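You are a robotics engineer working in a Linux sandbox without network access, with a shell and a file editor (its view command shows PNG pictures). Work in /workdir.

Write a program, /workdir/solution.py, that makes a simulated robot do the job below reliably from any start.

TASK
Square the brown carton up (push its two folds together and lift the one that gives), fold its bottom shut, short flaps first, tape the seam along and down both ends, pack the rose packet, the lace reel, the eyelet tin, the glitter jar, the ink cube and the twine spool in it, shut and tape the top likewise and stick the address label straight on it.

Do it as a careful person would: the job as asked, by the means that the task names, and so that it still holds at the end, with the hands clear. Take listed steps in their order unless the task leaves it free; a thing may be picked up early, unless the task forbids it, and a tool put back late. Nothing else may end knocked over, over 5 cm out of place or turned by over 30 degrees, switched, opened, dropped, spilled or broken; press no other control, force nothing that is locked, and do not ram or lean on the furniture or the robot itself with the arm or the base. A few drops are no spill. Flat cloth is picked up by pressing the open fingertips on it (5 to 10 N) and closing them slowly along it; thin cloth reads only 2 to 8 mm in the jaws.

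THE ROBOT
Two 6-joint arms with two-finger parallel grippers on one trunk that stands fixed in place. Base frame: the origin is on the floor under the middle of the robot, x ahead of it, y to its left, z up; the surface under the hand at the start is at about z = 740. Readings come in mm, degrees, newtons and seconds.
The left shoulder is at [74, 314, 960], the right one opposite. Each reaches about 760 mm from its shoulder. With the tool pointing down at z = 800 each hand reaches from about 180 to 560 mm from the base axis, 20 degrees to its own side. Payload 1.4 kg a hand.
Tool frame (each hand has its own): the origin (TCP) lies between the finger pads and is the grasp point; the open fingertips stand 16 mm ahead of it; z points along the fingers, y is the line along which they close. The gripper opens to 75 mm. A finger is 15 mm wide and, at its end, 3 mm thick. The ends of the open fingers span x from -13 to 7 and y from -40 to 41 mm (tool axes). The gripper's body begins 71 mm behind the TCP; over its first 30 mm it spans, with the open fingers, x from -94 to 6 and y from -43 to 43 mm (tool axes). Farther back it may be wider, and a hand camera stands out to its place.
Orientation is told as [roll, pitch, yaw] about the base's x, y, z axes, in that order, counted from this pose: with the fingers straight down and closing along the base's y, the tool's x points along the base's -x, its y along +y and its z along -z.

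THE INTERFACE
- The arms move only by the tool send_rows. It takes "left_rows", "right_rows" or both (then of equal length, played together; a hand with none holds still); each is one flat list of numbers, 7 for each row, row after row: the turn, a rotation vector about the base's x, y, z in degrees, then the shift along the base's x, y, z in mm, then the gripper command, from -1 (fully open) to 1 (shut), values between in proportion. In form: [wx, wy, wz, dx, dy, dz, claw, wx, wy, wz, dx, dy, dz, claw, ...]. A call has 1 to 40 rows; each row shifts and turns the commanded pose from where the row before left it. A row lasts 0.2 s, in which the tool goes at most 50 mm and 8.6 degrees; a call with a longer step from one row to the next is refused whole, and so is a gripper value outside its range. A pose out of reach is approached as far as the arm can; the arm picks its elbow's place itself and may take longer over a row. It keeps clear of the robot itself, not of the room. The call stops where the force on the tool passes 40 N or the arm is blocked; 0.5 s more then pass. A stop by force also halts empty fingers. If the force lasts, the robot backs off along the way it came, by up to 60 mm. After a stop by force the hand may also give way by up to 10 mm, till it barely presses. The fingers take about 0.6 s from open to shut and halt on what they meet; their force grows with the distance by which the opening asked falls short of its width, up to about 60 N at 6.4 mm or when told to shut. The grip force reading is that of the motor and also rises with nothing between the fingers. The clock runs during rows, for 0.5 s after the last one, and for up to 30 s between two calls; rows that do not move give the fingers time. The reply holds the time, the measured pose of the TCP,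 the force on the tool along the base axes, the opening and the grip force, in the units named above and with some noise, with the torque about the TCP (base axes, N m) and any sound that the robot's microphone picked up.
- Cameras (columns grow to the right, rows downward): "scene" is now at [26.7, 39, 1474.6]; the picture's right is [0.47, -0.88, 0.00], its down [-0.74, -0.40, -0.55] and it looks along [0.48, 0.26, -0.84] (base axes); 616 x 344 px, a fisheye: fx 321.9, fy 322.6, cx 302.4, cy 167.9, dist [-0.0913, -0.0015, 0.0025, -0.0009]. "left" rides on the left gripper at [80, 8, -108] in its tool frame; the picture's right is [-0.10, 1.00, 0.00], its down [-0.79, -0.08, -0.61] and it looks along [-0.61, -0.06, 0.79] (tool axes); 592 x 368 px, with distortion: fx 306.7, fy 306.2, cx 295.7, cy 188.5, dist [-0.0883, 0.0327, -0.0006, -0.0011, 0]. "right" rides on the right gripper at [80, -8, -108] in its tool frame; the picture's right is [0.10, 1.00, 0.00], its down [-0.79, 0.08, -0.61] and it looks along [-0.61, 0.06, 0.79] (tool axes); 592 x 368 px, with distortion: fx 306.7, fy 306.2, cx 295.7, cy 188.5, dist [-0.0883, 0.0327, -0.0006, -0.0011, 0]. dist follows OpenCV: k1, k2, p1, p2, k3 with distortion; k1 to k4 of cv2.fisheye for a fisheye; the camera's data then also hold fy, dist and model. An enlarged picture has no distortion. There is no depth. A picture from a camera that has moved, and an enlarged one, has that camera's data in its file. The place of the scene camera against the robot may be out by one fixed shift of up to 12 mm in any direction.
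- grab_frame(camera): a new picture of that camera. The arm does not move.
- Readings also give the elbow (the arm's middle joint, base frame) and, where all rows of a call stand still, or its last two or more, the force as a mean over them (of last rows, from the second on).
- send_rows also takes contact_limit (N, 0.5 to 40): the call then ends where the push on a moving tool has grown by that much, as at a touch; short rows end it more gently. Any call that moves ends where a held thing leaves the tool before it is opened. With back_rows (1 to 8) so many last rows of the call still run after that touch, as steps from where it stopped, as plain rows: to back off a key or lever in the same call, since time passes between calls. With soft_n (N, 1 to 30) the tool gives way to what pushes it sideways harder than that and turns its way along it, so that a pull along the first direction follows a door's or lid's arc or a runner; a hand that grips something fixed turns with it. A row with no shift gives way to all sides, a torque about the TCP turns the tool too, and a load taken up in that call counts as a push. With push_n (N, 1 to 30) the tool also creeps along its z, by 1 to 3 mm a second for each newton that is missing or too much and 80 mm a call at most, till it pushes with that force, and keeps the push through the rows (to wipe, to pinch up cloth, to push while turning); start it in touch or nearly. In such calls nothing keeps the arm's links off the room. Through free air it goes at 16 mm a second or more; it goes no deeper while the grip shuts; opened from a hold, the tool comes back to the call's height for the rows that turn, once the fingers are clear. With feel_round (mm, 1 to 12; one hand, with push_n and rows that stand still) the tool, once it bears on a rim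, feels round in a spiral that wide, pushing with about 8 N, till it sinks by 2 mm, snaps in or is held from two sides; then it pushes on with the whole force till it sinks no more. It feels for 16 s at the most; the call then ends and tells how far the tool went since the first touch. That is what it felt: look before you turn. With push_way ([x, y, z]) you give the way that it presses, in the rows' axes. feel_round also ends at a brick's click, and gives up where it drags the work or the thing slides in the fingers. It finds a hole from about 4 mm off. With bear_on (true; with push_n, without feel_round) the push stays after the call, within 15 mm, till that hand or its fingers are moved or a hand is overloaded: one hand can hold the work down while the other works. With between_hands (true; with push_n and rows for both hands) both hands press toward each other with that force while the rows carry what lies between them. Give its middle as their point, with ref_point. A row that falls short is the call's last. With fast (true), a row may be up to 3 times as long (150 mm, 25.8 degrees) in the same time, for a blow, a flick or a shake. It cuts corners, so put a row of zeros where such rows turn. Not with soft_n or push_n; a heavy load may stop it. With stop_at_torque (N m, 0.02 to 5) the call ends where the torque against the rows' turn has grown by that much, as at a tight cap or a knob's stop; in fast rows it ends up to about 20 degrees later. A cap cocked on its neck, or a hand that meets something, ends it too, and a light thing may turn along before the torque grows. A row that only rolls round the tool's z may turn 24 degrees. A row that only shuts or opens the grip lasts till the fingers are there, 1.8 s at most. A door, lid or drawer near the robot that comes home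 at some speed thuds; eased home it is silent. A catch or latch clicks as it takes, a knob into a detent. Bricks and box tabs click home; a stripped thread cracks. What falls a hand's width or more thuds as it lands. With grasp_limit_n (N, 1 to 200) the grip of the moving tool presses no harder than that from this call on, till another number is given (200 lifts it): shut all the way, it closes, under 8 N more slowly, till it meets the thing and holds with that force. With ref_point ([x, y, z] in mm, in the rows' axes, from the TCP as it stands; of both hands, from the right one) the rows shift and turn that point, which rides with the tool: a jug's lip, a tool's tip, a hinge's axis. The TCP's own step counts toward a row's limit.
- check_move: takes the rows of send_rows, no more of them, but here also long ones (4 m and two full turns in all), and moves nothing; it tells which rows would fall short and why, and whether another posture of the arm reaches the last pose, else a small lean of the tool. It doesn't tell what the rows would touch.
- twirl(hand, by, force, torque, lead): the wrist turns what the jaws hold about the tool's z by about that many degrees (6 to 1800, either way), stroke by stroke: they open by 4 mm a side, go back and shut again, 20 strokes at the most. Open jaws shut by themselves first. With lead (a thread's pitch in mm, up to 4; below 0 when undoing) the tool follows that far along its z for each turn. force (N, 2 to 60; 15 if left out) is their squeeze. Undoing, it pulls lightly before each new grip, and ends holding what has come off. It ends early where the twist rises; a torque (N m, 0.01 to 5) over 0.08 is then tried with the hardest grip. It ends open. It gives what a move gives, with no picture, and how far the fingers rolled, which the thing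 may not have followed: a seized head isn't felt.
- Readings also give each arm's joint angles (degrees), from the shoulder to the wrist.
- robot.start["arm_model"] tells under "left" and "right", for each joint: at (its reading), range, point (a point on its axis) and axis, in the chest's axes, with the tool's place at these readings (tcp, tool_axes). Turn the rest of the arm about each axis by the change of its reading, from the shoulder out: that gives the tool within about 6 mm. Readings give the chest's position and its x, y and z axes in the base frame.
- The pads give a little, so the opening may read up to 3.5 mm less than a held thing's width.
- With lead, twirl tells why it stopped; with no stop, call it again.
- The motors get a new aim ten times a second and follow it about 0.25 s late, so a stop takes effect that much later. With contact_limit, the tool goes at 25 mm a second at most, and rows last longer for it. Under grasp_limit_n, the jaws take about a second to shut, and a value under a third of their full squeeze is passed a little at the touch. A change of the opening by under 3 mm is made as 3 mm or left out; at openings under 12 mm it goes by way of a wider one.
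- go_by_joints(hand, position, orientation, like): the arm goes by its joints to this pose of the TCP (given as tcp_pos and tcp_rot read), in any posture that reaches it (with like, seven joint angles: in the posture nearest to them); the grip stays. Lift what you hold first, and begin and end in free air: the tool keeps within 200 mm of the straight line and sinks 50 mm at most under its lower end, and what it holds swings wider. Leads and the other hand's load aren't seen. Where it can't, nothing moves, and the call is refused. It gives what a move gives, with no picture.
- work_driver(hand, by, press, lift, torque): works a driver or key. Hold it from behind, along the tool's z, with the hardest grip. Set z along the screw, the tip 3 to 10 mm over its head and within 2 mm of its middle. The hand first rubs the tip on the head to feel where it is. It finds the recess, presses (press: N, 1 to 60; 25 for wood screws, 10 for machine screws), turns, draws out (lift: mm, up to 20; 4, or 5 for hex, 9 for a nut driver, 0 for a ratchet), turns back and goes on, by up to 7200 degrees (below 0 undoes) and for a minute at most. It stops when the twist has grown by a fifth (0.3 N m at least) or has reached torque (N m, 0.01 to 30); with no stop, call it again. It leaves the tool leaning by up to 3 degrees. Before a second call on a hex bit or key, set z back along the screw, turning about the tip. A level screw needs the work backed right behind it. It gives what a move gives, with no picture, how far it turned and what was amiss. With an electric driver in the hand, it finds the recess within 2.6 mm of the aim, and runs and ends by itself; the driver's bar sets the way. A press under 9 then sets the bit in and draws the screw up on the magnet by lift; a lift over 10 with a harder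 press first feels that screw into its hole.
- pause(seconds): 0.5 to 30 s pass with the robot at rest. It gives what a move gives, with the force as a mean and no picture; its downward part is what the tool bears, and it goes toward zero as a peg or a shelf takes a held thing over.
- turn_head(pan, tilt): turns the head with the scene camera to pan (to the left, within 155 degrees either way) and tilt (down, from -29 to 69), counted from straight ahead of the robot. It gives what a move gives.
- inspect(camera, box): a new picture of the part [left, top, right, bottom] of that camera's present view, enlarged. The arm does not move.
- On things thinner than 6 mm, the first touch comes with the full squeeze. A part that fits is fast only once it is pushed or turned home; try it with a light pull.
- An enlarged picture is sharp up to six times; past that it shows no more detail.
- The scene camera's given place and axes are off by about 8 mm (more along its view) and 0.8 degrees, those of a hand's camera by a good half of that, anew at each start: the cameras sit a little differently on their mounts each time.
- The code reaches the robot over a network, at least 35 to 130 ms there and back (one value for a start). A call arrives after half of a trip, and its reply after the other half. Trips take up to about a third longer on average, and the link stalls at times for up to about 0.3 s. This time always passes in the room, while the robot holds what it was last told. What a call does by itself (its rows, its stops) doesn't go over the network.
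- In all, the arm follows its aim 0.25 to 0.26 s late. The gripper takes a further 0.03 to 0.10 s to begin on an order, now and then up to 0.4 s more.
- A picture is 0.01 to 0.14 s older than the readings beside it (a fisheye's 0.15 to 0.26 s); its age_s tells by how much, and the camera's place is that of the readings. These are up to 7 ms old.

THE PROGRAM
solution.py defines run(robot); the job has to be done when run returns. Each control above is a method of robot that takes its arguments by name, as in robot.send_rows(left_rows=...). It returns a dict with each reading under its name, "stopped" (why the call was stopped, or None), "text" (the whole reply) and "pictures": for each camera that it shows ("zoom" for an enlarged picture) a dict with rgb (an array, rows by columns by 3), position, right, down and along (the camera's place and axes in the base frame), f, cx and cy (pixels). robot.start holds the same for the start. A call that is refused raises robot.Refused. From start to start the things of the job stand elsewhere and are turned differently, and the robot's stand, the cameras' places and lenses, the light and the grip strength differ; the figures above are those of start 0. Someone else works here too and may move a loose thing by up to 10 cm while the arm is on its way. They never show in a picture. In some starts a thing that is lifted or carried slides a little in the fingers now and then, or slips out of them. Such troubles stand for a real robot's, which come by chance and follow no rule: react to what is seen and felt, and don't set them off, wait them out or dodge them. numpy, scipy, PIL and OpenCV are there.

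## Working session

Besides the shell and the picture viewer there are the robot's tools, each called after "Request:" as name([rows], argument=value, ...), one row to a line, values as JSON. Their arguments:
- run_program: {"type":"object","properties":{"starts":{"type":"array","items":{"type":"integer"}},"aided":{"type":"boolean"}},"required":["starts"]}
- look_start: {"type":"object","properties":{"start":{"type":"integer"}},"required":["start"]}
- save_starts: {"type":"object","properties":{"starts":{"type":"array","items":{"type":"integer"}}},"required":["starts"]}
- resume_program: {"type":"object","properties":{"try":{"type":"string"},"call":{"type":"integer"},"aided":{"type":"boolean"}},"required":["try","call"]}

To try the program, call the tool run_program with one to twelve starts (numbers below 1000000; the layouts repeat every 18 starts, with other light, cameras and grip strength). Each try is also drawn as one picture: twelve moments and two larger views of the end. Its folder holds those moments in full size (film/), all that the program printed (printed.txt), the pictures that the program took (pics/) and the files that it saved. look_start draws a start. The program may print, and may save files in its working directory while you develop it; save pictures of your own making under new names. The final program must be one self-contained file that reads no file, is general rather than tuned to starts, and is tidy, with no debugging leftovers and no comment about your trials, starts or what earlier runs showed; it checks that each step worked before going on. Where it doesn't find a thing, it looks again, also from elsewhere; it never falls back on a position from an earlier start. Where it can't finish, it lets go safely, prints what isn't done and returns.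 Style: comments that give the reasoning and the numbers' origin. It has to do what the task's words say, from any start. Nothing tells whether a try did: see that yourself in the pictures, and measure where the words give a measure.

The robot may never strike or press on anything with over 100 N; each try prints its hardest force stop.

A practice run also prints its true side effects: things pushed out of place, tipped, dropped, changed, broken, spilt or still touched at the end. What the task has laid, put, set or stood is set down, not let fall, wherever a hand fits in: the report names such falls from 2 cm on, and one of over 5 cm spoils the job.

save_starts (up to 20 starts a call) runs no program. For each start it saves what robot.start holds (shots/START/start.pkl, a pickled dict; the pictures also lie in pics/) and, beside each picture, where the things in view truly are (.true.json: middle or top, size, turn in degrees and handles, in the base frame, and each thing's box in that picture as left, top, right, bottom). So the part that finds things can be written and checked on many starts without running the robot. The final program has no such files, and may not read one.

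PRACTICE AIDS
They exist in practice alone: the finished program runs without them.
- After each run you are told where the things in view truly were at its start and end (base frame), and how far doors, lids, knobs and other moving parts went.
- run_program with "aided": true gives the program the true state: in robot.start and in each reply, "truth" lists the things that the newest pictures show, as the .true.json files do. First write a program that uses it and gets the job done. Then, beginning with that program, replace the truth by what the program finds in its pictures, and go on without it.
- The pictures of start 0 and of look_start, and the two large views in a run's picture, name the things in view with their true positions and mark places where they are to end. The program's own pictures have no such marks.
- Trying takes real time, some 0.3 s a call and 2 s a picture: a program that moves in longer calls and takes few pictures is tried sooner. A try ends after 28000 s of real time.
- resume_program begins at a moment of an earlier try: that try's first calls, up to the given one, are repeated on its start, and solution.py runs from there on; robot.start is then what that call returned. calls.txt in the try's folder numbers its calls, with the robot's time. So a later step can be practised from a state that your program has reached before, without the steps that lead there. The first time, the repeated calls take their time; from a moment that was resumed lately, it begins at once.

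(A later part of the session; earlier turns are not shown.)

Request:
run_program(starts=[219,237,255,223,241,259,227,245,263], aided=true)

```text
start 219: the program crashed; ended at 340 s after 159 calls; force stops 0; side effects: none; picture: runs/114_start219/film.png
truly, at the start (base frame, mm): brown carton middle [482.0, -10.0, 742.0], turned -78.0 degrees; rose packet middle [644.0, 306.0, 757.0], turned -168.0 degrees; brown carton inside top [438.0, -19.0, 828.0], turned -78.0 degrees; lace reel middle [320.0, 154.0, 753.0], turned 75.0 degrees; eyelet tin middle [519.0, 340.0, 753.0], turned 3.0 degrees; glitter jar middle [536.0, 244.0, 759.0], turned 102.0 degrees; ink cube middle [324.0, 276.0, 752.0], turned -83.0 degrees; twine spool middle [406.0, 250.0, 759.0], turned -80.0 degrees; address label middle [724.0, -234.0, 815.0], turned -86.0 degrees; brown carton front bottom flap middle [390.0, -30.0, 742.0], turned to 0.0 degrees (shut 90.0, open 0.0); brown carton left bottom flap middle [386.0, 6.0, 749.0], turned to 0.0 degrees (shut 90.0, open 0.0); brown carton back bottom flap middle [426.0, -196.0, 752.0], turned to 0.0 degrees (shut 90.0, open 0.0); brown carton left wall middle [474.0, 25.0, 749.0], turned to 2.0 degrees (shut 90.0, open 0.0); brown carton back wall middle [517.0, -176.0, 752.0], turned to 178.0 degrees (shut 90.0, open 0.0); second stapler arm middle [466.0, 435.0, 781.0], turned to -0.0 degrees (shut 0.0, open 9.0); stapler middle [465.0, 435.0, 756.0], turned -5.0 degrees
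truly, at the end (base frame, mm): brown carton middle [488.0, -2.0, 744.0], turned -80.0 degrees; rose packet middle [644.0, 306.0, 757.0], turned -168.0 degrees; brown carton inside top [445.0, -12.0, 831.0], turned -80.0 degrees; lace reel middle [320.0, 154.0, 753.0], turned 75.0 degrees; eyelet tin middle [519.0, 340.0, 753.0], turned 3.0 degrees; glitter jar middle [536.0, 244.0, 759.0], turned 102.0 degrees; ink cube middle [324.0, 276.0, 752.0], turned -83.0 degrees; twine spool middle [406.0, 250.0, 759.0], turned -80.0 degrees; address label middle [724.0, -234.0, 815.0], turned -86.0 degrees; second stapler arm middle [466.0, 435.0, 781.0], turned to -0.0 degrees (shut 0.0, open 9.0); red tape gun middle [401.0, -355.0, 767.0], turned 9.0 degrees; parcel tape roll middle [485.0, -640.0, 764.0], turned -90.0 degrees; stapler middle [465.0, 435.0, 756.0], turned -5.0 degrees
truly, parts that move: brown carton front bottom flap turns from 90 (shut) to 0 (open) degrees: 0 at the start, 0 to 0.2 on the way, 0.2 at the end; brown carton left bottom flap turns from 90 (shut) to 0 (open) degrees: 0 at the start, 0 to 0 on the way, 0 at the end; brown carton back bottom flap turns from 90 (shut) to 0 (open) degrees: 0 at the start, 0 to 0.5 on the way, 0.2 at the end; brown carton left wall turns from 90 (shut) to 0 (open) degrees: 2 at the start, 2 to 2 on the way, 2 at the end; brown carton back wall turns from 90 (shut) to 0 (open) degrees: 178 at the start, 178 to 178 on the way, 178 at the end; second stapler arm turns from 0 (shut) to 9 (open) degrees: -0 at the start, -0 to -0 on the way, -0 at the end; brown carton front top flap turns from 90 (shut) to 0 (open) degrees: 0 at the start, 0 to 0 on the way, 0 at the end; brown carton left top flap turns from 90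 (shut) to 0 (open) degrees: 0 at the start, 0 to 0 on the way, 0 at the end
Traceback (most recent call last):
  File "solution.py", line 3094, in run
    TOP.withdraw(job); job.attempt(job.bring_gun,job.gun_rest,tries=2); log('RECOVERED t%.0f real %.0f'%(spy.clock,time.time()-t0))
                       ~~~~~~~~~~~^^^^^^^^^^^^^^^^^^^^^^^^^^^^^^^^^^^^
  File "solution.py", line 3017, in attempt
    r=super().attempt(step,*a,**k); log(' ok',step.__name__,s.rig.robot.n,'t%.0f'%s.rig.robot.clock); return r
  File "solution.py", line 1385, in attempt
    return step(*args)
  File "solution.py", line 2448, in bring_gun
    self.see_gun()
    ~~~~~~~~~~~~^^
  File "solution.py", line 3075, in see_gun
    fallen=gun.fallen or gun.rolled; t=time.time(); see()
                                                    ~~~^^
  File "solution.py", line 2356, in see_gun
    gun.rolled, gun.slope, place = self.eyes.find_fallen_gun(view, gun, self.carton.plates())
                                   ~~~~~~~~~~~~~~~~~~~~~~~~~^^^^^^^^^^^^^^^^^^^^^^^^^^^^^^^^^
  File "solution.py", line 1291, in find_fallen_gun
    raise Trouble("the tape gun is not to be seen")
<run_path>.Trouble: the tape gun is not to be seen

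During handling of the above exception, another exception occurred:

Traceback (most recent call last):
  File "solution.py", line 3095, in run
    except Exception: log('\n'.join([l[:200] for l in traceback.format_exc().splitlines() if l.startswith('  File') or not l.startswith(' ')][-4:])); job.mark('fail'); checkpoint(job,'fail')
                                                                                                                                                                        ~~~~~~~~~~^^^^^^^^^^^^
  File "solution.py", line 3035, in checkpoint
    pickle.dump(freeze(S),open(f'k_{name}.pkl','wb')); log('==',name,'call',S['n'],'t%.0f'%job.rig.robot.clock)
    ~~~~~~~~~~~^^^^^^^^^^^^^^^^^^^^^^^^^^^^^^^^^^^^^^
AttributeError: Can't get local object 'run.<locals>.see_gun'

start 237: the program crashed; ended at 367 s after 165 calls; force stops 0; side effects: none; picture: runs/114_start237/film.png
truly, at the start (base frame, mm): brown carton middle [482.0, -10.0, 742.0], turned -78.0 degrees; rose packet middle [644.0, 306.0, 757.0], turned -168.0 degrees; brown carton inside top [438.0, -19.0, 828.0], turned -78.0 degrees; lace reel middle [320.0, 154.0, 753.0], turned 75.0 degrees; eyelet tin middle [519.0, 340.0, 753.0], turned 3.0 degrees; glitter jar middle [536.0, 244.0, 759.0], turned 102.0 degrees; ink cube middle [324.0, 275.0, 752.0], turned -83.0 degrees; twine spool middle [406.0, 250.0, 759.0], turned -80.0 degrees; brown carton left bottom flap middle [386.0, 6.0, 749.0], turned to 0.0 degrees (shut 90.0, open 0.0); brown carton front bottom flap middle [390.0, -30.0, 742.0], turned to 0.0 degrees (shut 90.0, open 0.0); brown carton back bottom flap middle [426.0, -196.0, 752.0], turned to 0.0 degrees (shut 90.0, open 0.0); brown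 carton left wall middle [474.0, 24.0, 749.0], turned to 2.0 degrees (shut 90.0, open 0.0); brown carton right bottom flap middle [437.0, -229.0, 745.0], turned to -0.0 degrees (shut 90.0, open 0.0); brown carton back wall middle [517.0, -176.0, 752.0], turned to 178.0 degrees (shut 90.0, open 0.0); brown carton left top flap middle [562.0, 43.0, 749.0], turned to 0.0 degrees (shut 90.0, open 0.0); brown carton front top flap middle [573.0, 10.0, 742.0], turned to 0.0 degrees (shut 90.0, open 0.0)
truly, at the end (base frame, mm): rose packet middle [644.0, 306.0, 757.0], turned -168.0 degrees; brown carton inside top [439.0, -19.0, 830.0], turned -78.0 degrees; lace reel middle [320.0, 154.0, 753.0], turned 75.0 degrees; eyelet tin middle [519.0, 340.0, 753.0], turned 3.0 degrees; glitter jar middle [536.0, 244.0, 759.0], turned 102.0 degrees; ink cube middle [324.0, 275.0, 752.0], turned -83.0 degrees; twine spool middle [406.0, 250.0, 759.0], turned -80.0 degrees; address label middle [724.0, -234.0, 815.0], turned -86.0 degrees; red tape gun middle [357.0, -439.0, 767.0], turned 58.0 degrees; second stapler arm middle [466.0, 435.0, 781.0], turned to -0.0 degrees (shut 0.0, open 9.0); parcel tape roll middle [485.0, -640.0, 764.0], turned -90.0 degrees; stapler middle [465.0, 435.0, 756.0], turned -5.0 degrees
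truly, parts that move: brown carton left bottom flap turns from 90 (shut) to 0 (open) degrees: 0 at the start, 0 to 0.1 on the way, 0.1 at the end; brown carton front bottom flap turns from 90 (shut) to 0 (open) degrees: 0 at the start, 0 to 0.2 on the way, 0.2 at the end; brown carton back bottom flap turns from 90 (shut) to 0 (open) degrees: 0 at the start, 0 to 0.4 on the way, 0.4 at the end; brown carton left wall turns from 90 (shut) to 0 (open) degrees: 2 at the start, 2 to 2 on the way, 2 at the end; brown carton right bottom flap turns from 90 (shut) to 0 (open) degrees: -0 at the start, -0 to -0 on the way, -0 at the end; brown carton back wall turns from 90 (shut) to 0 (open) degrees: 178 at the start, 178 to 178 on the way, 178 at the end; brown carton left top flap turns from 90 (shut) to 0 (open) degrees: 0 at the start, 0 to 0 on the way, 0 at the end; brown carton front top flap turns from 90 (shut) to 0 (open) degrees: 0 at the start, 0 to 0 on the way, 0 at the end
Traceback (most recent call last):
  File "solution.py", line 3094, in run
    TOP.withdraw(job); job.attempt(job.bring_gun,job.gun_rest,tries=2); log('RECOVERED t%.0f real %.0f'%(spy.clock,time.time()-t0))
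                       ~~~~~~~~~~~^^^^^^^^^^^^^^^^^^^^^^^^^^^^^^^^^^^^
  File "solution.py", line 3017, in attempt
    r=super().attempt(step,*a,**k); log(' ok',step.__name__,s.rig.robot.n,'t%.0f'%s.rig.robot.clock); return r
  File "solution.py", line 1385, in attempt
    return step(*args)
  File "solution.py", line 2448, in bring_gun
    self.see_gun()
    ~~~~~~~~~~~~^^
  File "solution.py", line 3075, in see_gun
    fallen=gun.fallen or gun.rolled; t=time.time(); see()
                                                    ~~~^^
  File "solution.py", line 2356, in see_gun
    gun.rolled, gun.slope, place = self.eyes.find_fallen_gun(view, gun, self.carton.plates())
                                   ~~~~~~~~~~~~~~~~~~~~~~~~~^^^^^^^^^^^^^^^^^^^^^^^^^^^^^^^^^
  File "solution.py", line 1291, in find_fallen_gun
    raise Trouble("the tape gun is not to be seen")
<run_path>.Trouble: the tape gun is not to be seen

During handling of the above exception, another exception occurred:

Traceback (most recent call last):
  File "solution.py", line 3095, in run
    except Exception: log('\n'.join([l[:200] for l in traceback.format_exc().splitlines() if l.startswith('  File') or not l.startswith(' ')][-4:])); job.mark('fail'); checkpoint(job,'fail')
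                                                                                                                                                                        ~~~~~~~~~~^^^^^^^^^^^^
  File "solution.py", line 3035, in checkpoint
    pickle.dump(freeze(S),open(f'k_{name}.pkl','wb')); log('==',name,'call',S['n'],'t%.0f'%job.rig.robot.clock)
    ~~~~~~~~~~~^^^^^^^^^^^^^^^^^^^^^^^^^^^^^^^^^^^^^^
AttributeError: Can't get local object 'run.<locals>.see_gun'

start 255: the program crashed; ended at 327 s after 152 calls; force stops 0; side effects: none; picture: runs/114_start255/film.png
truly, at the start (base frame, mm): brown carton middle [482.0, -10.0, 742.0], turned -78.0 degrees; rose packet middle [644.0, 306.0, 757.0], turned -168.0 degrees; brown carton inside top [438.0, -19.0, 828.0], turned -78.0 degrees; lace reel middle [320.0, 154.0, 753.0], turned 75.0 degrees; eyelet tin middle [519.0, 340.0, 753.0], turned 3.0 degrees; glitter jar middle [536.0, 244.0, 759.0], turned 102.0 degrees; ink cube middle [324.0, 275.0, 752.0], turned -83.0 degrees; twine spool middle [406.0, 250.0, 759.0], turned -80.0 degrees; address label middle [724.0, -234.0, 815.0], turned -86.0 degrees; brown carton left bottom flap middle [386.0, 6.0, 749.0], turned to 0.0 degrees (shut 90.0, open 0.0); brown carton front bottom flap middle [390.0, -30.0, 742.0], turned to 0.0 degrees (shut 90.0, open 0.0); brown carton left wall middle [474.0, 24.0, 749.0], turned to 2.0 degrees (shut 90.0, open 0.0); brown carton back bottom flap middle [426.0, -196.0, 752.0], turned to 0.0 degrees (shut 90.0, open 0.0); second stapler arm middle [466.0, 435.0, 781.0], turned to -0.0 degrees (shut 0.0, open 9.0); brown carton back wall middle [517.0, -176.0, 752.0], turned to 178.0 degrees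 (shut 90.0, open 0.0); brown carton left top flap middle [562.0, 43.0, 749.0], turned to 0.0 degrees (shut 90.0, open 0.0)
truly, at the end (base frame, mm): brown carton middle [482.0, 0.0, 742.0], turned -72.0 degrees; rose packet middle [644.0, 306.0, 757.0], turned -168.0 degrees; brown carton inside top [439.0, -14.0, 829.0], turned -72.0 degrees; lace reel middle [320.0, 154.0, 753.0], turned 75.0 degrees; eyelet tin middle [519.0, 340.0, 753.0], turned 3.0 degrees; glitter jar middle [536.0, 244.0, 759.0], turned 102.0 degrees; ink cube middle [324.0, 275.0, 752.0], turned -83.0 degrees; twine spool middle [406.0, 250.0, 759.0], turned -80.0 degrees; address label middle [724.0, -234.0, 815.0], turned -86.0 degrees; second stapler arm middle [466.0, 435.0, 781.0], turned to -0.0 degrees (shut 0.0, open 9.0); red tape gun middle [390.0, -372.0, 767.0], turned 3.0 degrees; stapler middle [465.0, 435.0, 756.0], turned -5.0 degrees; parcel tape roll middle [485.0, -640.0, 764.0], turned -90.0 degrees
truly, parts that move: brown carton left bottom flap turns from 90 (shut) to 0 (open) degrees: 0 at the start, 0 to 0.3 on the way, 0.3 at the end; brown carton front bottom flap turns from 90 (shut) to 0 (open) degrees: 0 at the start, 0 to 0 on the way, -0 at the end; brown carton left wall turns from 90 (shut) to 0 (open) degrees: 2 at the start, 2 to 2 on the way, 2 at the end; brown carton back bottom flap turns from 90 (shut) to 0 (open) degrees: 0 at the start, 0 to 0.4 on the way, 0.4 at the end; second stapler arm turns from 0 (shut) to 9 (open) degrees: -0 at the start, -0 to -0 on the way, -0 at the end; brown carton back wall turns from 90 (shut) to 0 (open) degrees: 178 at the start, 178 to 178 on the way, 178 at the end; brown carton left top flap turns from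 90 (shut) to 0 (open) degrees: 0 at the start, 0 to 0 on the way, 0 at the end; brown carton front top flap turns from 90 (shut) to 0 (open) degrees: 0 at the start, 0 to 0 on the way, 0 at the end
Traceback (most recent call last):
  File "solution.py", line 3094, in run
    TOP.withdraw(job); job.attempt(job.bring_gun,job.gun_rest,tries=2); log('RECOVERED t%.0f real %.0f'%(spy.clock,time.time()-t0))
                       ~~~~~~~~~~~^^^^^^^^^^^^^^^^^^^^^^^^^^^^^^^^^^^^
  File "solution.py", line 3017, in attempt
    r=super().attempt(step,*a,**k); log(' ok',step.__name__,s.rig.robot.n,'t%.0f'%s.rig.robot.clock); return r
  File "solution.py", line 1385, in attempt
    return step(*args)
  File "solution.py", line 2448, in bring_gun
    self.see_gun()
    ~~~~~~~~~~~~^^
  File "solution.py", line 3075, in see_gun
    fallen=gun.fallen or gun.rolled; t=time.time(); see()
                                                    ~~~^^
  File "solution.py", line 2356, in see_gun
    gun.rolled, gun.slope, place = self.eyes.find_fallen_gun(view, gun, self.carton.plates())
                                   ~~~~~~~~~~~~~~~~~~~~~~~~~^^^^^^^^^^^^^^^^^^^^^^^^^^^^^^^^^
  File "solution.py", line 1291, in find_fallen_gun
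    raise Trouble("the tape gun is not to be seen")
<run_path>.Trouble: the tape gun is not to be seen

During handling of the above exception, another exception occurred:

Traceback (most recent call last):
  File "solution.py", line 3095, in run
    except Exception: log('\n'.join([l[:200] for l in traceback.format_exc().splitlines() if l.startswith('  File') or not l.startswith(' ')][-4:])); job.mark('fail'); checkpoint(job,'fail')
                                                                                                                                                                        ~~~~~~~~~~^^^^^^^^^^^^
  File "solution.py", line 3035, in checkpoint
    pickle.dump(freeze(S),open(f'k_{name}.pkl','wb')); log('==',name,'call',S['n'],'t%.0f'%job.rig.robot.clock)
    ~~~~~~~~~~~^^^^^^^^^^^^^^^^^^^^^^^^^^^^^^^^^^^^^^
AttributeError: Can't get local object 'run.<locals>.see_gun'

start 223: the program crashed; ended at 360 s after 156 calls; force stops 0; side effects: none; picture: runs/114_start223/film.png
truly, at the start (base frame, mm): brown carton middle [348.0, 33.0, 742.0], turned -103.0 degrees; rose packet middle [570.0, 246.0, 757.0], turned -58.0 degrees; brown carton inside top [304.0, 43.0, 828.0], turned -103.0 degrees; lace reel middle [231.0, 281.0, 753.0], turned 134.0 degrees; eyelet tin middle [449.0, 249.0, 753.0], turned -124.0 degrees; glitter jar middle [577.0, 42.0, 759.0], turned -78.0 degrees; ink cube middle [542.0, -88.0, 752.0], turned -95.0 degrees; twine spool middle [353.0, 227.0, 759.0], turned 98.0 degrees; address label middle [575.0, -297.0, 815.0], turned -73.0 degrees; red tape gun middle [340.0, -432.0, 769.0], turned 5.0 degrees; brown carton left wall middle [356.0, 67.0, 749.0], turned to 2.0 degrees (shut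 90.0, open 0.0); brown carton left bottom flap middle [268.0, 87.0, 749.0], turned to 0.0 degrees (shut 90.0, open 0.0); brown carton left top flap middle [443.0, 47.0, 749.0], turned to 0.0 degrees (shut 90.0, open 0.0); brown carton front bottom flap middle [256.0, 54.0, 742.0], turned to 0.0 degrees (shut 90.0, open 0.0); second stapler arm middle [366.0, 385.0, 781.0], turned to -0.0 degrees (shut 0.0, open 9.0); brown carton front top flap middle [439.0, 12.0, 742.0], turned to 0.0 degrees (shut 90.0, open 0.0)
truly, at the end (base frame, mm): brown carton middle [348.0, 33.0, 746.0], turned -103.0 degrees; rose packet middle [570.0, 246.0, 757.0], turned -58.0 degrees; brown carton inside top [303.0, 40.0, 833.0], turned -103.0 degrees; lace reel middle [231.0, 281.0, 753.0], turned 134.0 degrees; eyelet tin middle [449.0, 249.0, 753.0], turned -124.0 degrees; glitter jar middle [577.0, 42.0, 759.0], turned -78.0 degrees; ink cube middle [542.0, -88.0, 752.0], turned -95.0 degrees; twine spool middle [353.0, 227.0, 759.0], turned 98.0 degrees; address label middle [575.0, -297.0, 815.0], turned -73.0 degrees; red tape gun middle [307.0, -376.0, 772.0], turned 65.0 degrees; second stapler arm middle [366.0, 385.0, 781.0], turned to -0.0 degrees (shut 0.0, open 9.0); parcel tape roll middle [385.0, -690.0, 764.0], turned -90.0 degrees; stapler middle [365.0, 385.0, 756.0], turned -5.0 degrees
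truly, parts that move: brown carton left wall turns from 90 (shut) to 0 (open) degrees: 2 at the start, 2 to 2 on the way, 2 at the end; brown carton left bottom flap turns from 90 (shut) to 0 (open) degrees: 0 at the start, 0 to 0 on the way, 0 at the end; brown carton left top flap turns from 90 (shut) to 0 (open) degrees: 0 at the start, 0 to 0 on the way, 0 at the end; brown carton front bottom flap turns from 90 (shut) to 0 (open) degrees: 0 at the start, 0 to 0 on the way, 0 at the end; second stapler arm turns from 0 (shut) to 9 (open) degrees: -0 at the start, -0 to -0 on the way, -0 at the end; brown carton front top flap turns from 90 (shut) to 0 (open) degrees: 0 at the start, 0 to 0 on the way, 0 at the end; brown carton right wall turns from 90 (shut) to 0 (open) degrees: 2 at the start, 2 to 2 on the way, 2 at the end; brown carton right top flap turns from 90 (shut) to 0 (open) degrees: -0 at the start, -0 to -0 on the way, -0 at the end
Traceback (most recent call last):
  File "solution.py", line 3088, in run
    job.see_gun(); job.gun_rest=job.choose_gun_rest(); job.attempt(job.bring_gun,job.gun_rest)
                                                       ~~~~~~~~~~~^^^^^^^^^^^^^^^^^^^^^^^^^^^^
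  File "solution.py", line 3017, in attempt
    r=super().attempt(step,*a,**k); log(' ok',step.__name__,s.rig.robot.n,'t%.0f'%s.rig.robot.clock); return r
  File "solution.py", line 1385, in attempt
    return step(*args)
  File "solution.py", line 2448, in bring_gun
    self.see_gun()
    ~~~~~~~~~~~~^^
  File "solution.py", line 3075, in see_gun
    fallen=gun.fallen or gun.rolled; t=time.time(); see()
                                                    ~~~^^
  File "solution.py", line 2356, in see_gun
    gun.rolled, gun.slope, place = self.eyes.find_fallen_gun(view, gun, self.carton.plates())
                                   ~~~~~~~~~~~~~~~~~~~~~~~~~^^^^^^^^^^^^^^^^^^^^^^^^^^^^^^^^^
  File "solution.py", line 1291, in find_fallen_gun
    raise Trouble("the tape gun is not to be seen")
<run_path>.Trouble: the tape gun is not to be seen

During handling of the above exception, another exception occurred:

Traceback (most recent call last):
  File "solution.py", line 3095, in run
    except Exception: log('\n'.join([l[:200] for l in traceback.format_exc().splitlines() if l.startswith('  File') or not l.startswith(' ')][-4:])); job.mark('fail'); checkpoint(job,'fail')
                                                                                                                                                                        ~~~~~~~~~~^^^^^^^^^^^^
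  File "solution.py", line 3035, in checkpoint
    pickle.dump(freeze(S),open(f'k_{name}.pkl','wb')); log('==',name,'call',S['n'],'t%.0f'%job.rig.robot.clock)
    ~~~~~~~~~~~^^^^^^^^^^^^^^^^^^^^^^^^^^^^^^^^^^^^^^
AttributeError: Can't get local object 'run.<locals>.see_gun'

start 241: the program crashed; ended at 369 s after 159 calls; force stops 0; side effects: none; picture: runs/114_start241/film.png
truly, at the start (base frame, mm): brown carton middle [348.0, 33.0, 742.0], turned -103.0 degrees; rose packet middle [570.0, 246.0, 757.0], turned -58.0 degrees; brown carton inside top [304.0, 43.0, 828.0], turned -103.0 degrees; lace reel middle [231.0, 281.0, 753.0], turned 134.0 degrees; eyelet tin middle [449.0, 249.0, 753.0], turned -124.0 degrees; glitter jar middle [577.0, 42.0, 759.0], turned -78.0 degrees; ink cube middle [542.0, -88.0, 752.0], turned -95.0 degrees; twine spool middle [353.0, 227.0, 759.0], turned 98.0 degrees; address label middle [575.0, -297.0, 815.0], turned -73.0 degrees; brown carton back wall middle [309.0, -133.0, 752.0], turned to 178.0 degrees (shut 90.0, open 0.0); brown carton back bottom flap middle [218.0, -111.0, 752.0], turned to 0.0 degrees (shut 90.0, open 0.0); brown carton back top flap middle [401.0, -154.0, 752.0], turned to 0.0 degrees (shut 90.0, open 0.0); brown carton left wall middle [356.0, 67.0, 749.0], turned to 2.0 degrees (shut 90.0, open 0.0); brown carton front bottom flap middle [256.0, 54.0, 742.0], turned to 0.0 degrees (shut 90.0, open 0.0); brown carton front top flap middle [439.0, 12.0, 742.0], turned to 0.0 degrees (shut 90.0, open 0.0); brown carton left bottom flap middle [268.0, 87.0, 749.0], turned to 0.0 degrees (shut 90.0, open 0.0)
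truly, at the end (base frame, mm): brown carton middle [347.0, 33.0, 746.0], turned -103.0 degrees; rose packet middle [570.0, 246.0, 757.0], turned -58.0 degrees; brown carton inside top [303.0, 40.0, 833.0], turned -103.0 degrees; lace reel middle [231.0, 281.0, 753.0], turned 134.0 degrees; eyelet tin middle [449.0, 249.0, 753.0], turned -124.0 degrees; glitter jar middle [577.0, 42.0, 759.0], turned -78.0 degrees; ink cube middle [542.0, -88.0, 752.0], turned -95.0 degrees; twine spool middle [353.0, 227.0, 759.0], turned 98.0 degrees; address label middle [575.0, -297.0, 815.0], turned -73.0 degrees; red tape gun middle [310.0, -376.0, 772.0], turned 64.0 degrees; second stapler arm middle [366.0, 385.0, 781.0], turned to -0.0 degrees (shut 0.0, open 9.0); parcel tape roll middle [385.0, -690.0, 764.0], turned -90.0 degrees; stapler middle [365.0, 385.0, 756.0], turned -5.0 degrees
truly, parts that move: brown carton back wall turns from 90 (shut) to 0 (open) degrees: 178 at the start, 178 to 178 on the way, 178 at the end; brown carton back bottom flap turns from 90 (shut) to 0 (open) degrees: 0 at the start, 0 to 0 on the way, 0 at the end; brown carton back top flap turns from 90 (shut) to 0 (open) degrees: 0 at the start, 0 to 0.4 on the way, 0.4 at the end; brown carton left wall turns from 90 (shut) to 0 (open) degrees: 2 at the start, 2 to 2 on the way, 2 at the end; brown carton front bottom flap turns from 90 (shut) to 0 (open) degrees: 0 at the start, 0 to 0 on the way, 0 at the end; brown carton front top flap turns from 90 (shut) to 0 (open) degrees: 0 at the start, 0 to 0 on the way, 0 at the end; brown carton left bottom flap turns from 90 (shut) to 0 (open) degrees: 0 at the start, 0 to 0 on the way, 0 at the end; second stapler arm turns from 0 (shut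) to 9 (open) degrees: -0 at the start, -0 to -0 on the way, -0 at the end
Traceback (most recent call last):
  File "solution.py", line 3088, in run
    job.see_gun(); job.gun_rest=job.choose_gun_rest(); job.attempt(job.bring_gun,job.gun_rest)
                                                       ~~~~~~~~~~~^^^^^^^^^^^^^^^^^^^^^^^^^^^^
  File "solution.py", line 3017, in attempt
    r=super().attempt(step,*a,**k); log(' ok',step.__name__,s.rig.robot.n,'t%.0f'%s.rig.robot.clock); return r
  File "solution.py", line 1385, in attempt
    return step(*args)
  File "solution.py", line 2448, in bring_gun
    self.see_gun()
    ~~~~~~~~~~~~^^
  File "solution.py", line 3075, in see_gun
    fallen=gun.fallen or gun.rolled; t=time.time(); see()
                                                    ~~~^^
  File "solution.py", line 2356, in see_gun
    gun.rolled, gun.slope, place = self.eyes.find_fallen_gun(view, gun, self.carton.plates())
                                   ~~~~~~~~~~~~~~~~~~~~~~~~~^^^^^^^^^^^^^^^^^^^^^^^^^^^^^^^^^
  File "solution.py", line 1291, in find_fallen_gun
    raise Trouble("the tape gun is not to be seen")
<run_path>.Trouble: the tape gun is not to be seen

During handling of the above exception, another exception occurred:

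Traceback (most recent call last):
  File "solution.py", line 3095, in run
    except Exception: log('\n'.join([l[:200] for l in traceback.format_exc().splitlines() if l.startswith('  File') or not l.startswith(' ')][-4:])); job.mark('fail'); checkpoint(job,'fail')
                                                                                                                                                                        ~~~~~~~~~~^^^^^^^^^^^^
  File "solution.py", line 3035, in checkpoint
    pickle.dump(freeze(S),open(f'k_{name}.pkl','wb')); log('==',name,'call',S['n'],'t%.0f'%job.rig.robot.clock)
    ~~~~~~~~~~~^^^^^^^^^^^^^^^^^^^^^^^^^^^^^^^^^^^^^^
AttributeError: Can't get local object 'run.<locals>.see_gun'

start 259: the program crashed; ended at 349 s after 155 calls; force stops 0; side effects: none; picture: runs/114_start259/film.png
truly, at the start (base frame, mm): brown carton middle [348.0, 33.0, 742.0], turned -103.0 degrees; rose packet middle [570.0, 246.0, 757.0], turned -58.0 degrees; brown carton inside top [304.0, 43.0, 828.0], turned -103.0 degrees; lace reel middle [231.0, 281.0, 753.0], turned 134.0 degrees; eyelet tin middle [449.0, 249.0, 753.0], turned -124.0 degrees; glitter jar middle [577.0, 42.0, 759.0], turned -78.0 degrees; ink cube middle [542.0, -88.0, 752.0], turned -95.0 degrees; twine spool middle [353.0, 227.0, 759.0], turned 98.0 degrees; address label middle [575.0, -297.0, 815.0], turned -73.0 degrees; brown carton left bottom flap middle [268.0, 87.0, 749.0], turned to 0.0 degrees (shut 90.0, open 0.0); second stapler arm middle [366.0, 385.0, 781.0], turned to -0.0 degrees (shut 0.0, open 9.0); brown carton left wall middle [356.0, 67.0, 749.0], turned to 2.0 degrees (shut 90.0, open 0.0); brown carton back bottom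 flap middle [218.0, -111.0, 752.0], turned to 0.0 degrees (shut 90.0, open 0.0); brown carton back wall middle [309.0, -133.0, 752.0], turned to 178.0 degrees (shut 90.0, open 0.0); brown carton front bottom flap middle [256.0, 54.0, 742.0], turned to 0.0 degrees (shut 90.0, open 0.0); stapler middle [365.0, 385.0, 756.0], turned -5.0 degrees
truly, at the end (base frame, mm): rose packet middle [570.0, 246.0, 757.0], turned -58.0 degrees; brown carton inside top [303.0, 40.0, 833.0], turned -103.0 degrees; lace reel middle [231.0, 281.0, 753.0], turned 134.0 degrees; eyelet tin middle [449.0, 249.0, 753.0], turned -124.0 degrees; glitter jar middle [577.0, 42.0, 759.0], turned -78.0 degrees; ink cube middle [542.0, -88.0, 752.0], turned -95.0 degrees; twine spool middle [353.0, 227.0, 759.0], turned 98.0 degrees; address label middle [575.0, -297.0, 815.0], turned -73.0 degrees; red tape gun middle [306.0, -375.0, 772.0], turned 65.0 degrees; second stapler arm middle [366.0, 385.0, 781.0], turned to -0.0 degrees (shut 0.0, open 9.0); parcel tape roll middle [385.0, -690.0, 764.0], turned -90.0 degrees; stapler middle [365.0, 385.0, 756.0], turned -5.0 degrees
truly, parts that move: brown carton left bottom flap turns from 90 (shut) to 0 (open) degrees: 0 at the start, 0 to 0 on the way, 0 at the end; second stapler arm turns from 0 (shut) to 9 (open) degrees: -0 at the start, -0 to -0 on the way, -0 at the end; brown carton left wall turns from 90 (shut) to 0 (open) degrees: 2 at the start, 2 to 2 on the way, 2 at the end; brown carton back bottom flap turns from 90 (shut) to 0 (open) degrees: 0 at the start, 0 to 0 on the way, 0 at the end; brown carton back wall turns from 90 (shut) to 0 (open) degrees: 178 at the start, 178 to 178 on the way, 178 at the end; brown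 carton front bottom flap turns from 90 (shut) to 0 (open) degrees: 0 at the start, 0 to 0 on the way, 0 at the end; brown carton back top flap turns from 90 (shut) to 0 (open) degrees: 0 at the start, 0 to 0.4 on the way, 0.4 at the end; brown carton front top flap turns from 90 (shut) to 0 (open) degrees: 0 at the start, 0 to 0 on the way, 0 at the end
Traceback (most recent call last):
  File "solution.py", line 3088, in run
    job.see_gun(); job.gun_rest=job.choose_gun_rest(); job.attempt(job.bring_gun,job.gun_rest)
                                                       ~~~~~~~~~~~^^^^^^^^^^^^^^^^^^^^^^^^^^^^
  File "solution.py", line 3017, in attempt
    r=super().attempt(step,*a,**k); log(' ok',step.__name__,s.rig.robot.n,'t%.0f'%s.rig.robot.clock); return r
  File "solution.py", line 1385, in attempt
    return step(*args)
  File "solution.py", line 2448, in bring_gun
    self.see_gun()
    ~~~~~~~~~~~~^^
  File "solution.py", line 3075, in see_gun
    fallen=gun.fallen or gun.rolled; t=time.time(); see()
                                                    ~~~^^
  File "solution.py", line 2356, in see_gun
    gun.rolled, gun.slope, place = self.eyes.find_fallen_gun(view, gun, self.carton.plates())
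                                   ~~~~~~~~~~~~~~~~~~~~~~~~~^^^^^^^^^^^^^^^^^^^^^^^^^^^^^^^^^
  File "solution.py", line 1291, in find_fallen_gun
    raise Trouble("the tape gun is not to be seen")
<run_path>.Trouble: the tape gun is not to be seen

During handling of the above exception, another exception occurred:

Traceback (most recent call last):
  File "solution.py", line 3095, in run
    except Exception: log('\n'.join([l[:200] for l in traceback.format_exc().splitlines() if l.startswith('  File') or not l.startswith(' ')][-4:])); job.mark('fail'); checkpoint(job,'fail')
                                                                                                                                                                        ~~~~~~~~~~^^^^^^^^^^^^
  File "solution.py", line 3035, in checkpoint
    pickle.dump(freeze(S),open(f'k_{name}.pkl','wb')); log('==',name,'call',S['n'],'t%.0f'%job.rig.robot.clock)
    ~~~~~~~~~~~^^^^^^^^^^^^^^^^^^^^^^^^^^^^^^^^^^^^^^
AttributeError: Can't get local object 'run.<locals>.see_gun'

start 227: the program crashed; ended at 305 s after 149 calls; force stops 0; side effects: order gun is still touched; picture: runs/114_start227/film.png
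truly, at the start (base frame, mm): brown carton middle [443.0, 57.0, 742.0], turned -103.0 degrees; rose packet middle [652.0, 161.0, 757.0], turned 89.0 degrees; brown carton inside top [399.0, 66.0, 828.0], turned -103.0 degrees; lace reel middle [484.0, 319.0, 753.0], turned 60.0 degrees; eyelet tin middle [329.0, 282.0, 753.0], turned -167.0 degrees; glitter jar middle [486.0, 235.0, 759.0], turned 110.0 degrees; ink cube middle [664.0, 12.0, 752.0], turned 163.0 degrees; twine spool middle [613.0, 270.0, 759.0], turned -22.0 degrees; address label middle [748.0, -164.0, 815.0], turned -88.0 degrees; brown carton back bottom flap middle [314.0, -89.0, 752.0], turned to 0.0 degrees (shut 90.0, open 0.0); brown carton left bottom flap middle [363.0, 110.0, 749.0], turned to 0.0 degrees (shut 90.0, open 0.0); brown carton back wall middle [406.0, -109.0, 752.0], turned to 178.0 degrees (shut 90.0, open 0.0); brown carton front bottom flap middle [351.0, 77.0, 742.0], turned to 0.0 degrees (shut 90.0, open 0.0); brown carton left wall middle [450.0, 91.0, 749.0], turned to 2.0 degrees (shut 90.0, open 0.0); brown carton back top flap middle [498.0, -130.0, 752.0], turned to 0.0 degrees (shut 90.0, open 0.0); second stapler arm middle [467.0, 485.0, 781.0], turned to -0.0 degrees (shut 0.0, open 9.0)
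truly, at the end (base frame, mm): brown carton middle [448.0, 59.0, 742.0], turned -105.0 degrees; rose packet middle [652.0, 161.0, 757.0], turned 89.0 degrees; brown carton inside top [405.0, 71.0, 828.0], turned -105.0 degrees; lace reel middle [484.0, 319.0, 753.0], turned 60.0 degrees; eyelet tin middle [329.0, 282.0, 753.0], turned -167.0 degrees; glitter jar middle [486.0, 235.0, 759.0], turned 110.0 degrees; ink cube middle [664.0, 12.0, 752.0], turned 163.0 degrees; twine spool middle [613.0, 270.0, 759.0], turned -22.0 degrees; address label middle [748.0, -164.0, 815.0], turned -88.0 degrees; red tape gun middle [319.0, -386.0, 828.0], turned 63.0 degrees; parcel tape roll middle [485.0, -590.0, 764.0], turned -90.0 degrees; brown carton back wall middle [405.0, -105.0, 752.0], turned to 178.0 degrees (shut 90.0, open 0.0); brown carton back bottom flap middle [314.0, -81.0, 752.0], turned to 0.0 degrees (shut 90.0, open 0.0); brown carton back top flap middle [496.0, -129.0, 751.0], turned to 0.4 degrees (shut 90.0, open 0.0); second stapler arm middle [467.0, 485.0, 781.0], turned to -0.0 degrees (shut 0.0, open 9.0); stapler middle [465.0, 485.0, 756.0], turned -5.0 degrees
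truly, parts that move: brown carton back bottom flap turns from 90 (shut) to 0 (open) degrees: 0 at the start, 0 to 0 on the way, 0 at the end; brown carton left bottom flap turns from 90 (shut) to 0 (open) degrees: 0 at the start, 0 to 0 on the way, 0 at the end; brown carton back wall turns from 90 (shut) to 0 (open) degrees: 178 at the start, 178 to 178 on the way, 178 at the end; brown carton front bottom flap turns from 90 (shut) to 0 (open) degrees: 0 at the start, 0 to 0 on the way, 0 at the end; brown carton left wall turns from 90 (shut) to 0 (open) degrees: 2 at the start, 2 to 2 on the way, 2 at the end; brown carton back top flap turns from 90 (shut) to 0 (open) degrees: 0 at the start, 0 to 0.4 on the way, 0.4 at the end; second stapler arm turns from 0 (shut) to 9 (open) degrees: -0 at the start, -0 to -0 on the way, -0 at the end; brown carton front top flap turns from 90 (shut) to 0 (open) degrees: 0 at the start, 0 to 0 on the way, 0 at the end
Traceback (most recent call last):
  File "solution.py", line 3093, in run
    rig.travel(arm,aim); log('DROP %.2f'%f,aim.tip,'t%.0f'%spy.clock); arm.jaws=40; rig.move(arm,arm.aim,rest=5,may_stop=True); rig.wait(2); arm.jaws=0; rig.move(arm,arm.aim,rest=5,may_stop=True)
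    ~~~~~~~~~~^^^^^^^^^
  File "solution.py", line 575, in travel
    raise Trouble(f"the {arm.name} hand cannot reach {aim.tip.round()}")
<run_path>.Trouble: the right hand cannot reach [ 437. -290. 1061.]

During handling of the above exception, another exception occurred:

Traceback (most recent call last):
  File "solution.py", line 3095, in run
    except Exception: log('\n'.join([l[:200] for l in traceback.format_exc().splitlines() if l.startswith('  File') or not l.startswith(' ')][-4:])); job.mark('fail'); checkpoint(job,'fail')
                                                                                                                                                                        ~~~~~~~~~~^^^^^^^^^^^^
  File "solution.py", line 3035, in checkpoint
    pickle.dump(freeze(S),open(f'k_{name}.pkl','wb')); log('==',name,'call',S['n'],'t%.0f'%job.rig.robot.clock)
    ~~~~~~~~~~~^^^^^^^^^^^^^^^^^^^^^^^^^^^^^^^^^^^^^^
AttributeError: Can't get local object 'run.<locals>.see_gun'

start 245: the program crashed; ended at 291 s after 133 calls; force stops 0; side effects: none; picture: runs/114_start245/film.png
truly, at the start (base frame, mm): brown carton middle [443.0, 57.0, 742.0], turned -103.0 degrees; rose packet middle [652.0, 161.0, 757.0], turned 89.0 degrees; brown carton inside top [399.0, 66.0, 828.0], turned -103.0 degrees; lace reel middle [484.0, 319.0, 753.0], turned 60.0 degrees; eyelet tin middle [329.0, 282.0, 753.0], turned -167.0 degrees; glitter jar middle [486.0, 235.0, 759.0], turned 110.0 degrees; ink cube middle [664.0, 12.0, 752.0], turned 163.0 degrees; twine spool middle [613.0, 270.0, 759.0], turned -22.0 degrees; address label middle [748.0, -164.0, 815.0], turned -88.0 degrees; brown carton left bottom flap middle [363.0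, 110.0, 749.0], turned to 0.0 degrees (shut 90.0, open 0.0); brown carton back bottom flap middle [314.0, -89.0, 752.0], turned to 0.0 degrees (shut 90.0, open 0.0); brown carton front bottom flap middle [351.0, 77.0, 742.0], turned to 0.0 degrees (shut 90.0, open 0.0); brown carton left wall middle [450.0, 91.0, 749.0], turned to 2.0 degrees (shut 90.0, open 0.0); brown carton back wall middle [406.0, -109.0, 752.0], turned to 178.0 degrees (shut 90.0, open 0.0); second stapler arm middle [467.0, 485.0, 781.0], turned to -0.0 degrees (shut 0.0, open 9.0); brown carton left top flap middle [538.0, 71.0, 749.0], turned to 0.0 degrees (shut 90.0, open 0.0)
truly, at the end (base frame, mm): brown carton middle [443.0, 57.0, 742.0], turned -103.0 degrees; rose packet middle [652.0, 161.0, 757.0], turned 89.0 degrees; brown carton inside top [399.0, 66.0, 828.0], turned -103.0 degrees; lace reel middle [484.0, 319.0, 753.0], turned 60.0 degrees; eyelet tin middle [329.0, 282.0, 753.0], turned -167.0 degrees; glitter jar middle [486.0, 235.0, 759.0], turned 110.0 degrees; ink cube middle [664.0, 12.0, 752.0], turned 163.0 degrees; twine spool middle [613.0, 270.0, 759.0], turned -22.0 degrees; address label middle [748.0, -164.0, 815.0], turned -88.0 degrees; second stapler arm middle [467.0, 485.0, 781.0], turned to -0.0 degrees (shut 0.0, open 9.0); parcel tape roll middle [485.0, -590.0, 764.0], turned -90.0 degrees; stapler middle [465.0, 485.0, 756.0], turned -5.0 degrees; red tape gun middle [456.0, -320.0, 789.0], turned 179.0 degrees
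truly, parts that move: brown carton left bottom flap turns from 90 (shut) to 0 (open) degrees: 0 at the start, 0 to 0 on the way, 0 at the end; brown carton back bottom flap turns from 90 (shut) to 0 (open) degrees: 0 at the start, 0 to 0 on the way, 0 at the end; brown carton front bottom flap turns from 90 (shut) to 0 (open) degrees: 0 at the start, 0 to 0 on the way, 0 at the end; brown carton left wall turns from 90 (shut) to 0 (open) degrees: 2 at the start, 2 to 2 on the way, 2 at the end; brown carton back wall turns from 90 (shut) to 0 (open) degrees: 178 at the start, 178 to 178 on the way, 178 at the end; second stapler arm turns from 0 (shut) to 9 (open) degrees: -0 at the start, -0 to -0 on the way, -0 at the end; brown carton left top flap turns from 90 (shut) to 0 (open) degrees: 0 at the start, 0 to 0 on the way, 0 at the end; brown carton back top flap turns from 90 (shut) to 0 (open) degrees: 0 at the start, 0 to 0 on the way, 0 at the end
Traceback (most recent call last):
  File "solution.py", line 3094, in run
    TOP.withdraw(job); job.attempt(job.bring_gun,job.gun_rest,tries=2); log('RECOVERED t%.0f real %.0f'%(spy.clock,time.time()-t0))
                       ~~~~~~~~~~~^^^^^^^^^^^^^^^^^^^^^^^^^^^^^^^^^^^^
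  File "solution.py", line 3017, in attempt
    r=super().attempt(step,*a,**k); log(' ok',step.__name__,s.rig.robot.n,'t%.0f'%s.rig.robot.clock); return r
  File "solution.py", line 1385, in attempt
    return step(*args)
  File "solution.py", line 2448, in bring_gun
    self.see_gun()
    ~~~~~~~~~~~~^^
  File "solution.py", line 3075, in see_gun
    fallen=gun.fallen or gun.rolled; t=time.time(); see()
                                                    ~~~^^
  File "solution.py", line 2356, in see_gun
    gun.rolled, gun.slope, place = self.eyes.find_fallen_gun(view, gun, self.carton.plates())
                                   ~~~~~~~~~~~~~~~~~~~~~~~~~^^^^^^^^^^^^^^^^^^^^^^^^^^^^^^^^^
  File "solution.py", line 1291, in find_fallen_gun
    raise Trouble("the tape gun is not to be seen")
<run_path>.Trouble: the tape gun is not to be seen

During handling of the above exception, another exception occurred:

Traceback (most recent call last):
  File "solution.py", line 3095, in run
    except Exception: log('\n'.join([l[:200] for l in traceback.format_exc().splitlines() if l.startswith('  File') or not l.startswith(' ')][-4:])); job.mark('fail'); checkpoint(job,'fail')
                                                                                                                                                                        ~~~~~~~~~~^^^^^^^^^^^^
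  File "solution.py", line 3035, in checkpoint
    pickle.dump(freeze(S),open(f'k_{name}.pkl','wb')); log('==',name,'call',S['n'],'t%.0f'%job.rig.robot.clock)
    ~~~~~~~~~~~^^^^^^^^^^^^^^^^^^^^^^^^^^^^^^^^^^^^^^
AttributeError: Can't get local object 'run.<locals>.see_gun'

start 263: the program ran to its end; ended at 378 s after 186 calls; force stops 0; side effects: none; picture: runs/114_start263/film.png
truly, at the start (base frame, mm): brown carton middle [443.0, 57.0, 742.0], turned -103.0 degrees; rose packet middle [652.0, 161.0, 757.0], turned 89.0 degrees; brown carton inside top [399.0, 66.0, 828.0], turned -103.0 degrees; lace reel middle [484.0, 319.0, 753.0], turned 60.0 degrees; eyelet tin middle [329.0, 282.0, 753.0], turned -167.0 degrees; glitter jar middle [486.0, 235.0, 759.0], turned 110.0 degrees; ink cube middle [664.0, 12.0, 752.0], turned 163.0 degrees; twine spool middle [613.0, 270.0, 759.0], turned -22.0 degrees; address label middle [748.0, -164.0, 815.0], turned -88.0 degrees; brown carton back bottom flap middle [314.0, -89.0, 752.0], turned to 0.0 degrees (shut 90.0, open 0.0); brown carton back wall middle [406.0, -109.0, 752.0], turned to 178.0 degrees (shut 90.0, open 0.0); brown carton left bottom flap middle [363.0, 110.0, 749.0], turned to 0.0 degrees (shut 90.0, open 0.0); brown carton front bottom flap middle [351.0, 77.0, 742.0], turned to 0.0 degrees (shut 90.0, open 0.0); brown carton back top flap middle [498.0, -130.0, 752.0], turned to 0.0 degrees (shut 90.0, open 0.0); brown carton left wall middle [450.0, 91.0, 749.0], turned to 2.0 degrees (shut 90.0, open 0.0); brown carton front top flap middle [534.0, 36.0, 742.0], turned to 0.0 degrees (shut 90.0, open 0.0)
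truly, at the end (base frame, mm): brown carton middle [443.0, 57.0, 742.0], turned -103.0 degrees; rose packet middle [652.0, 161.0, 757.0], turned 89.0 degrees; brown carton inside top [399.0, 66.0, 828.0], turned -103.0 degrees; lace reel middle [484.0, 319.0, 753.0], turned 60.0 degrees; eyelet tin middle [329.0, 282.0, 753.0], turned -167.0 degrees; glitter jar middle [486.0, 235.0, 759.0], turned 110.0 degrees; ink cube middle [664.0, 12.0, 752.0], turned 163.0 degrees; twine spool middle [613.0, 270.0, 759.0], turned -22.0 degrees; address label middle [748.0, -164.0, 815.0], turned -88.0 degrees; red tape gun middle [312.0, -380.0, 769.0], turned 64.0 degrees; second stapler arm middle [467.0, 485.0, 781.0], turned to -0.0 degrees (shut 0.0, open 9.0); parcel tape roll middle [485.0, -590.0, 764.0], turned -90.0 degrees; stapler middle [465.0, 485.0, 756.0], turned -5.0 degrees
truly, parts that move: brown carton back bottom flap turns from 90 (shut) to 0 (open) degrees: 0 at the start, 0 to 0 on the way, 0 at the end; brown carton back wall turns from 90 (shut) to 0 (open) degrees: 178 at the start, 178 to 178 on the way, 178 at the end; brown carton left bottom flap turns from 90 (shut) to 0 (open) degrees: 0 at the start, 0 to 0 on the way, 0 at the end; brown carton front bottom flap turns from 90 (shut) to 0 (open) degrees: 0 at the start, 0 to 0 on the way, 0 at the end; brown carton back top flap turns from 90 (shut) to 0 (open) degrees: 0 at the start, 0 to 0 on the way, 0 at the end; brown carton left wall turns from 90 (shut) to 0 (open) degrees: 2 at the start, 2 to 2 on the way, 2 at the end; brown carton front top flap turns from 90 (shut) to 0 (open) degrees: 0 at the start, 0 to 0 on the way, 0 at the end; second stapler arm turns from 0 (shut) to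 9 (open) degrees: -0 at the start, -0 to -0 on the way, -0 at the end
```

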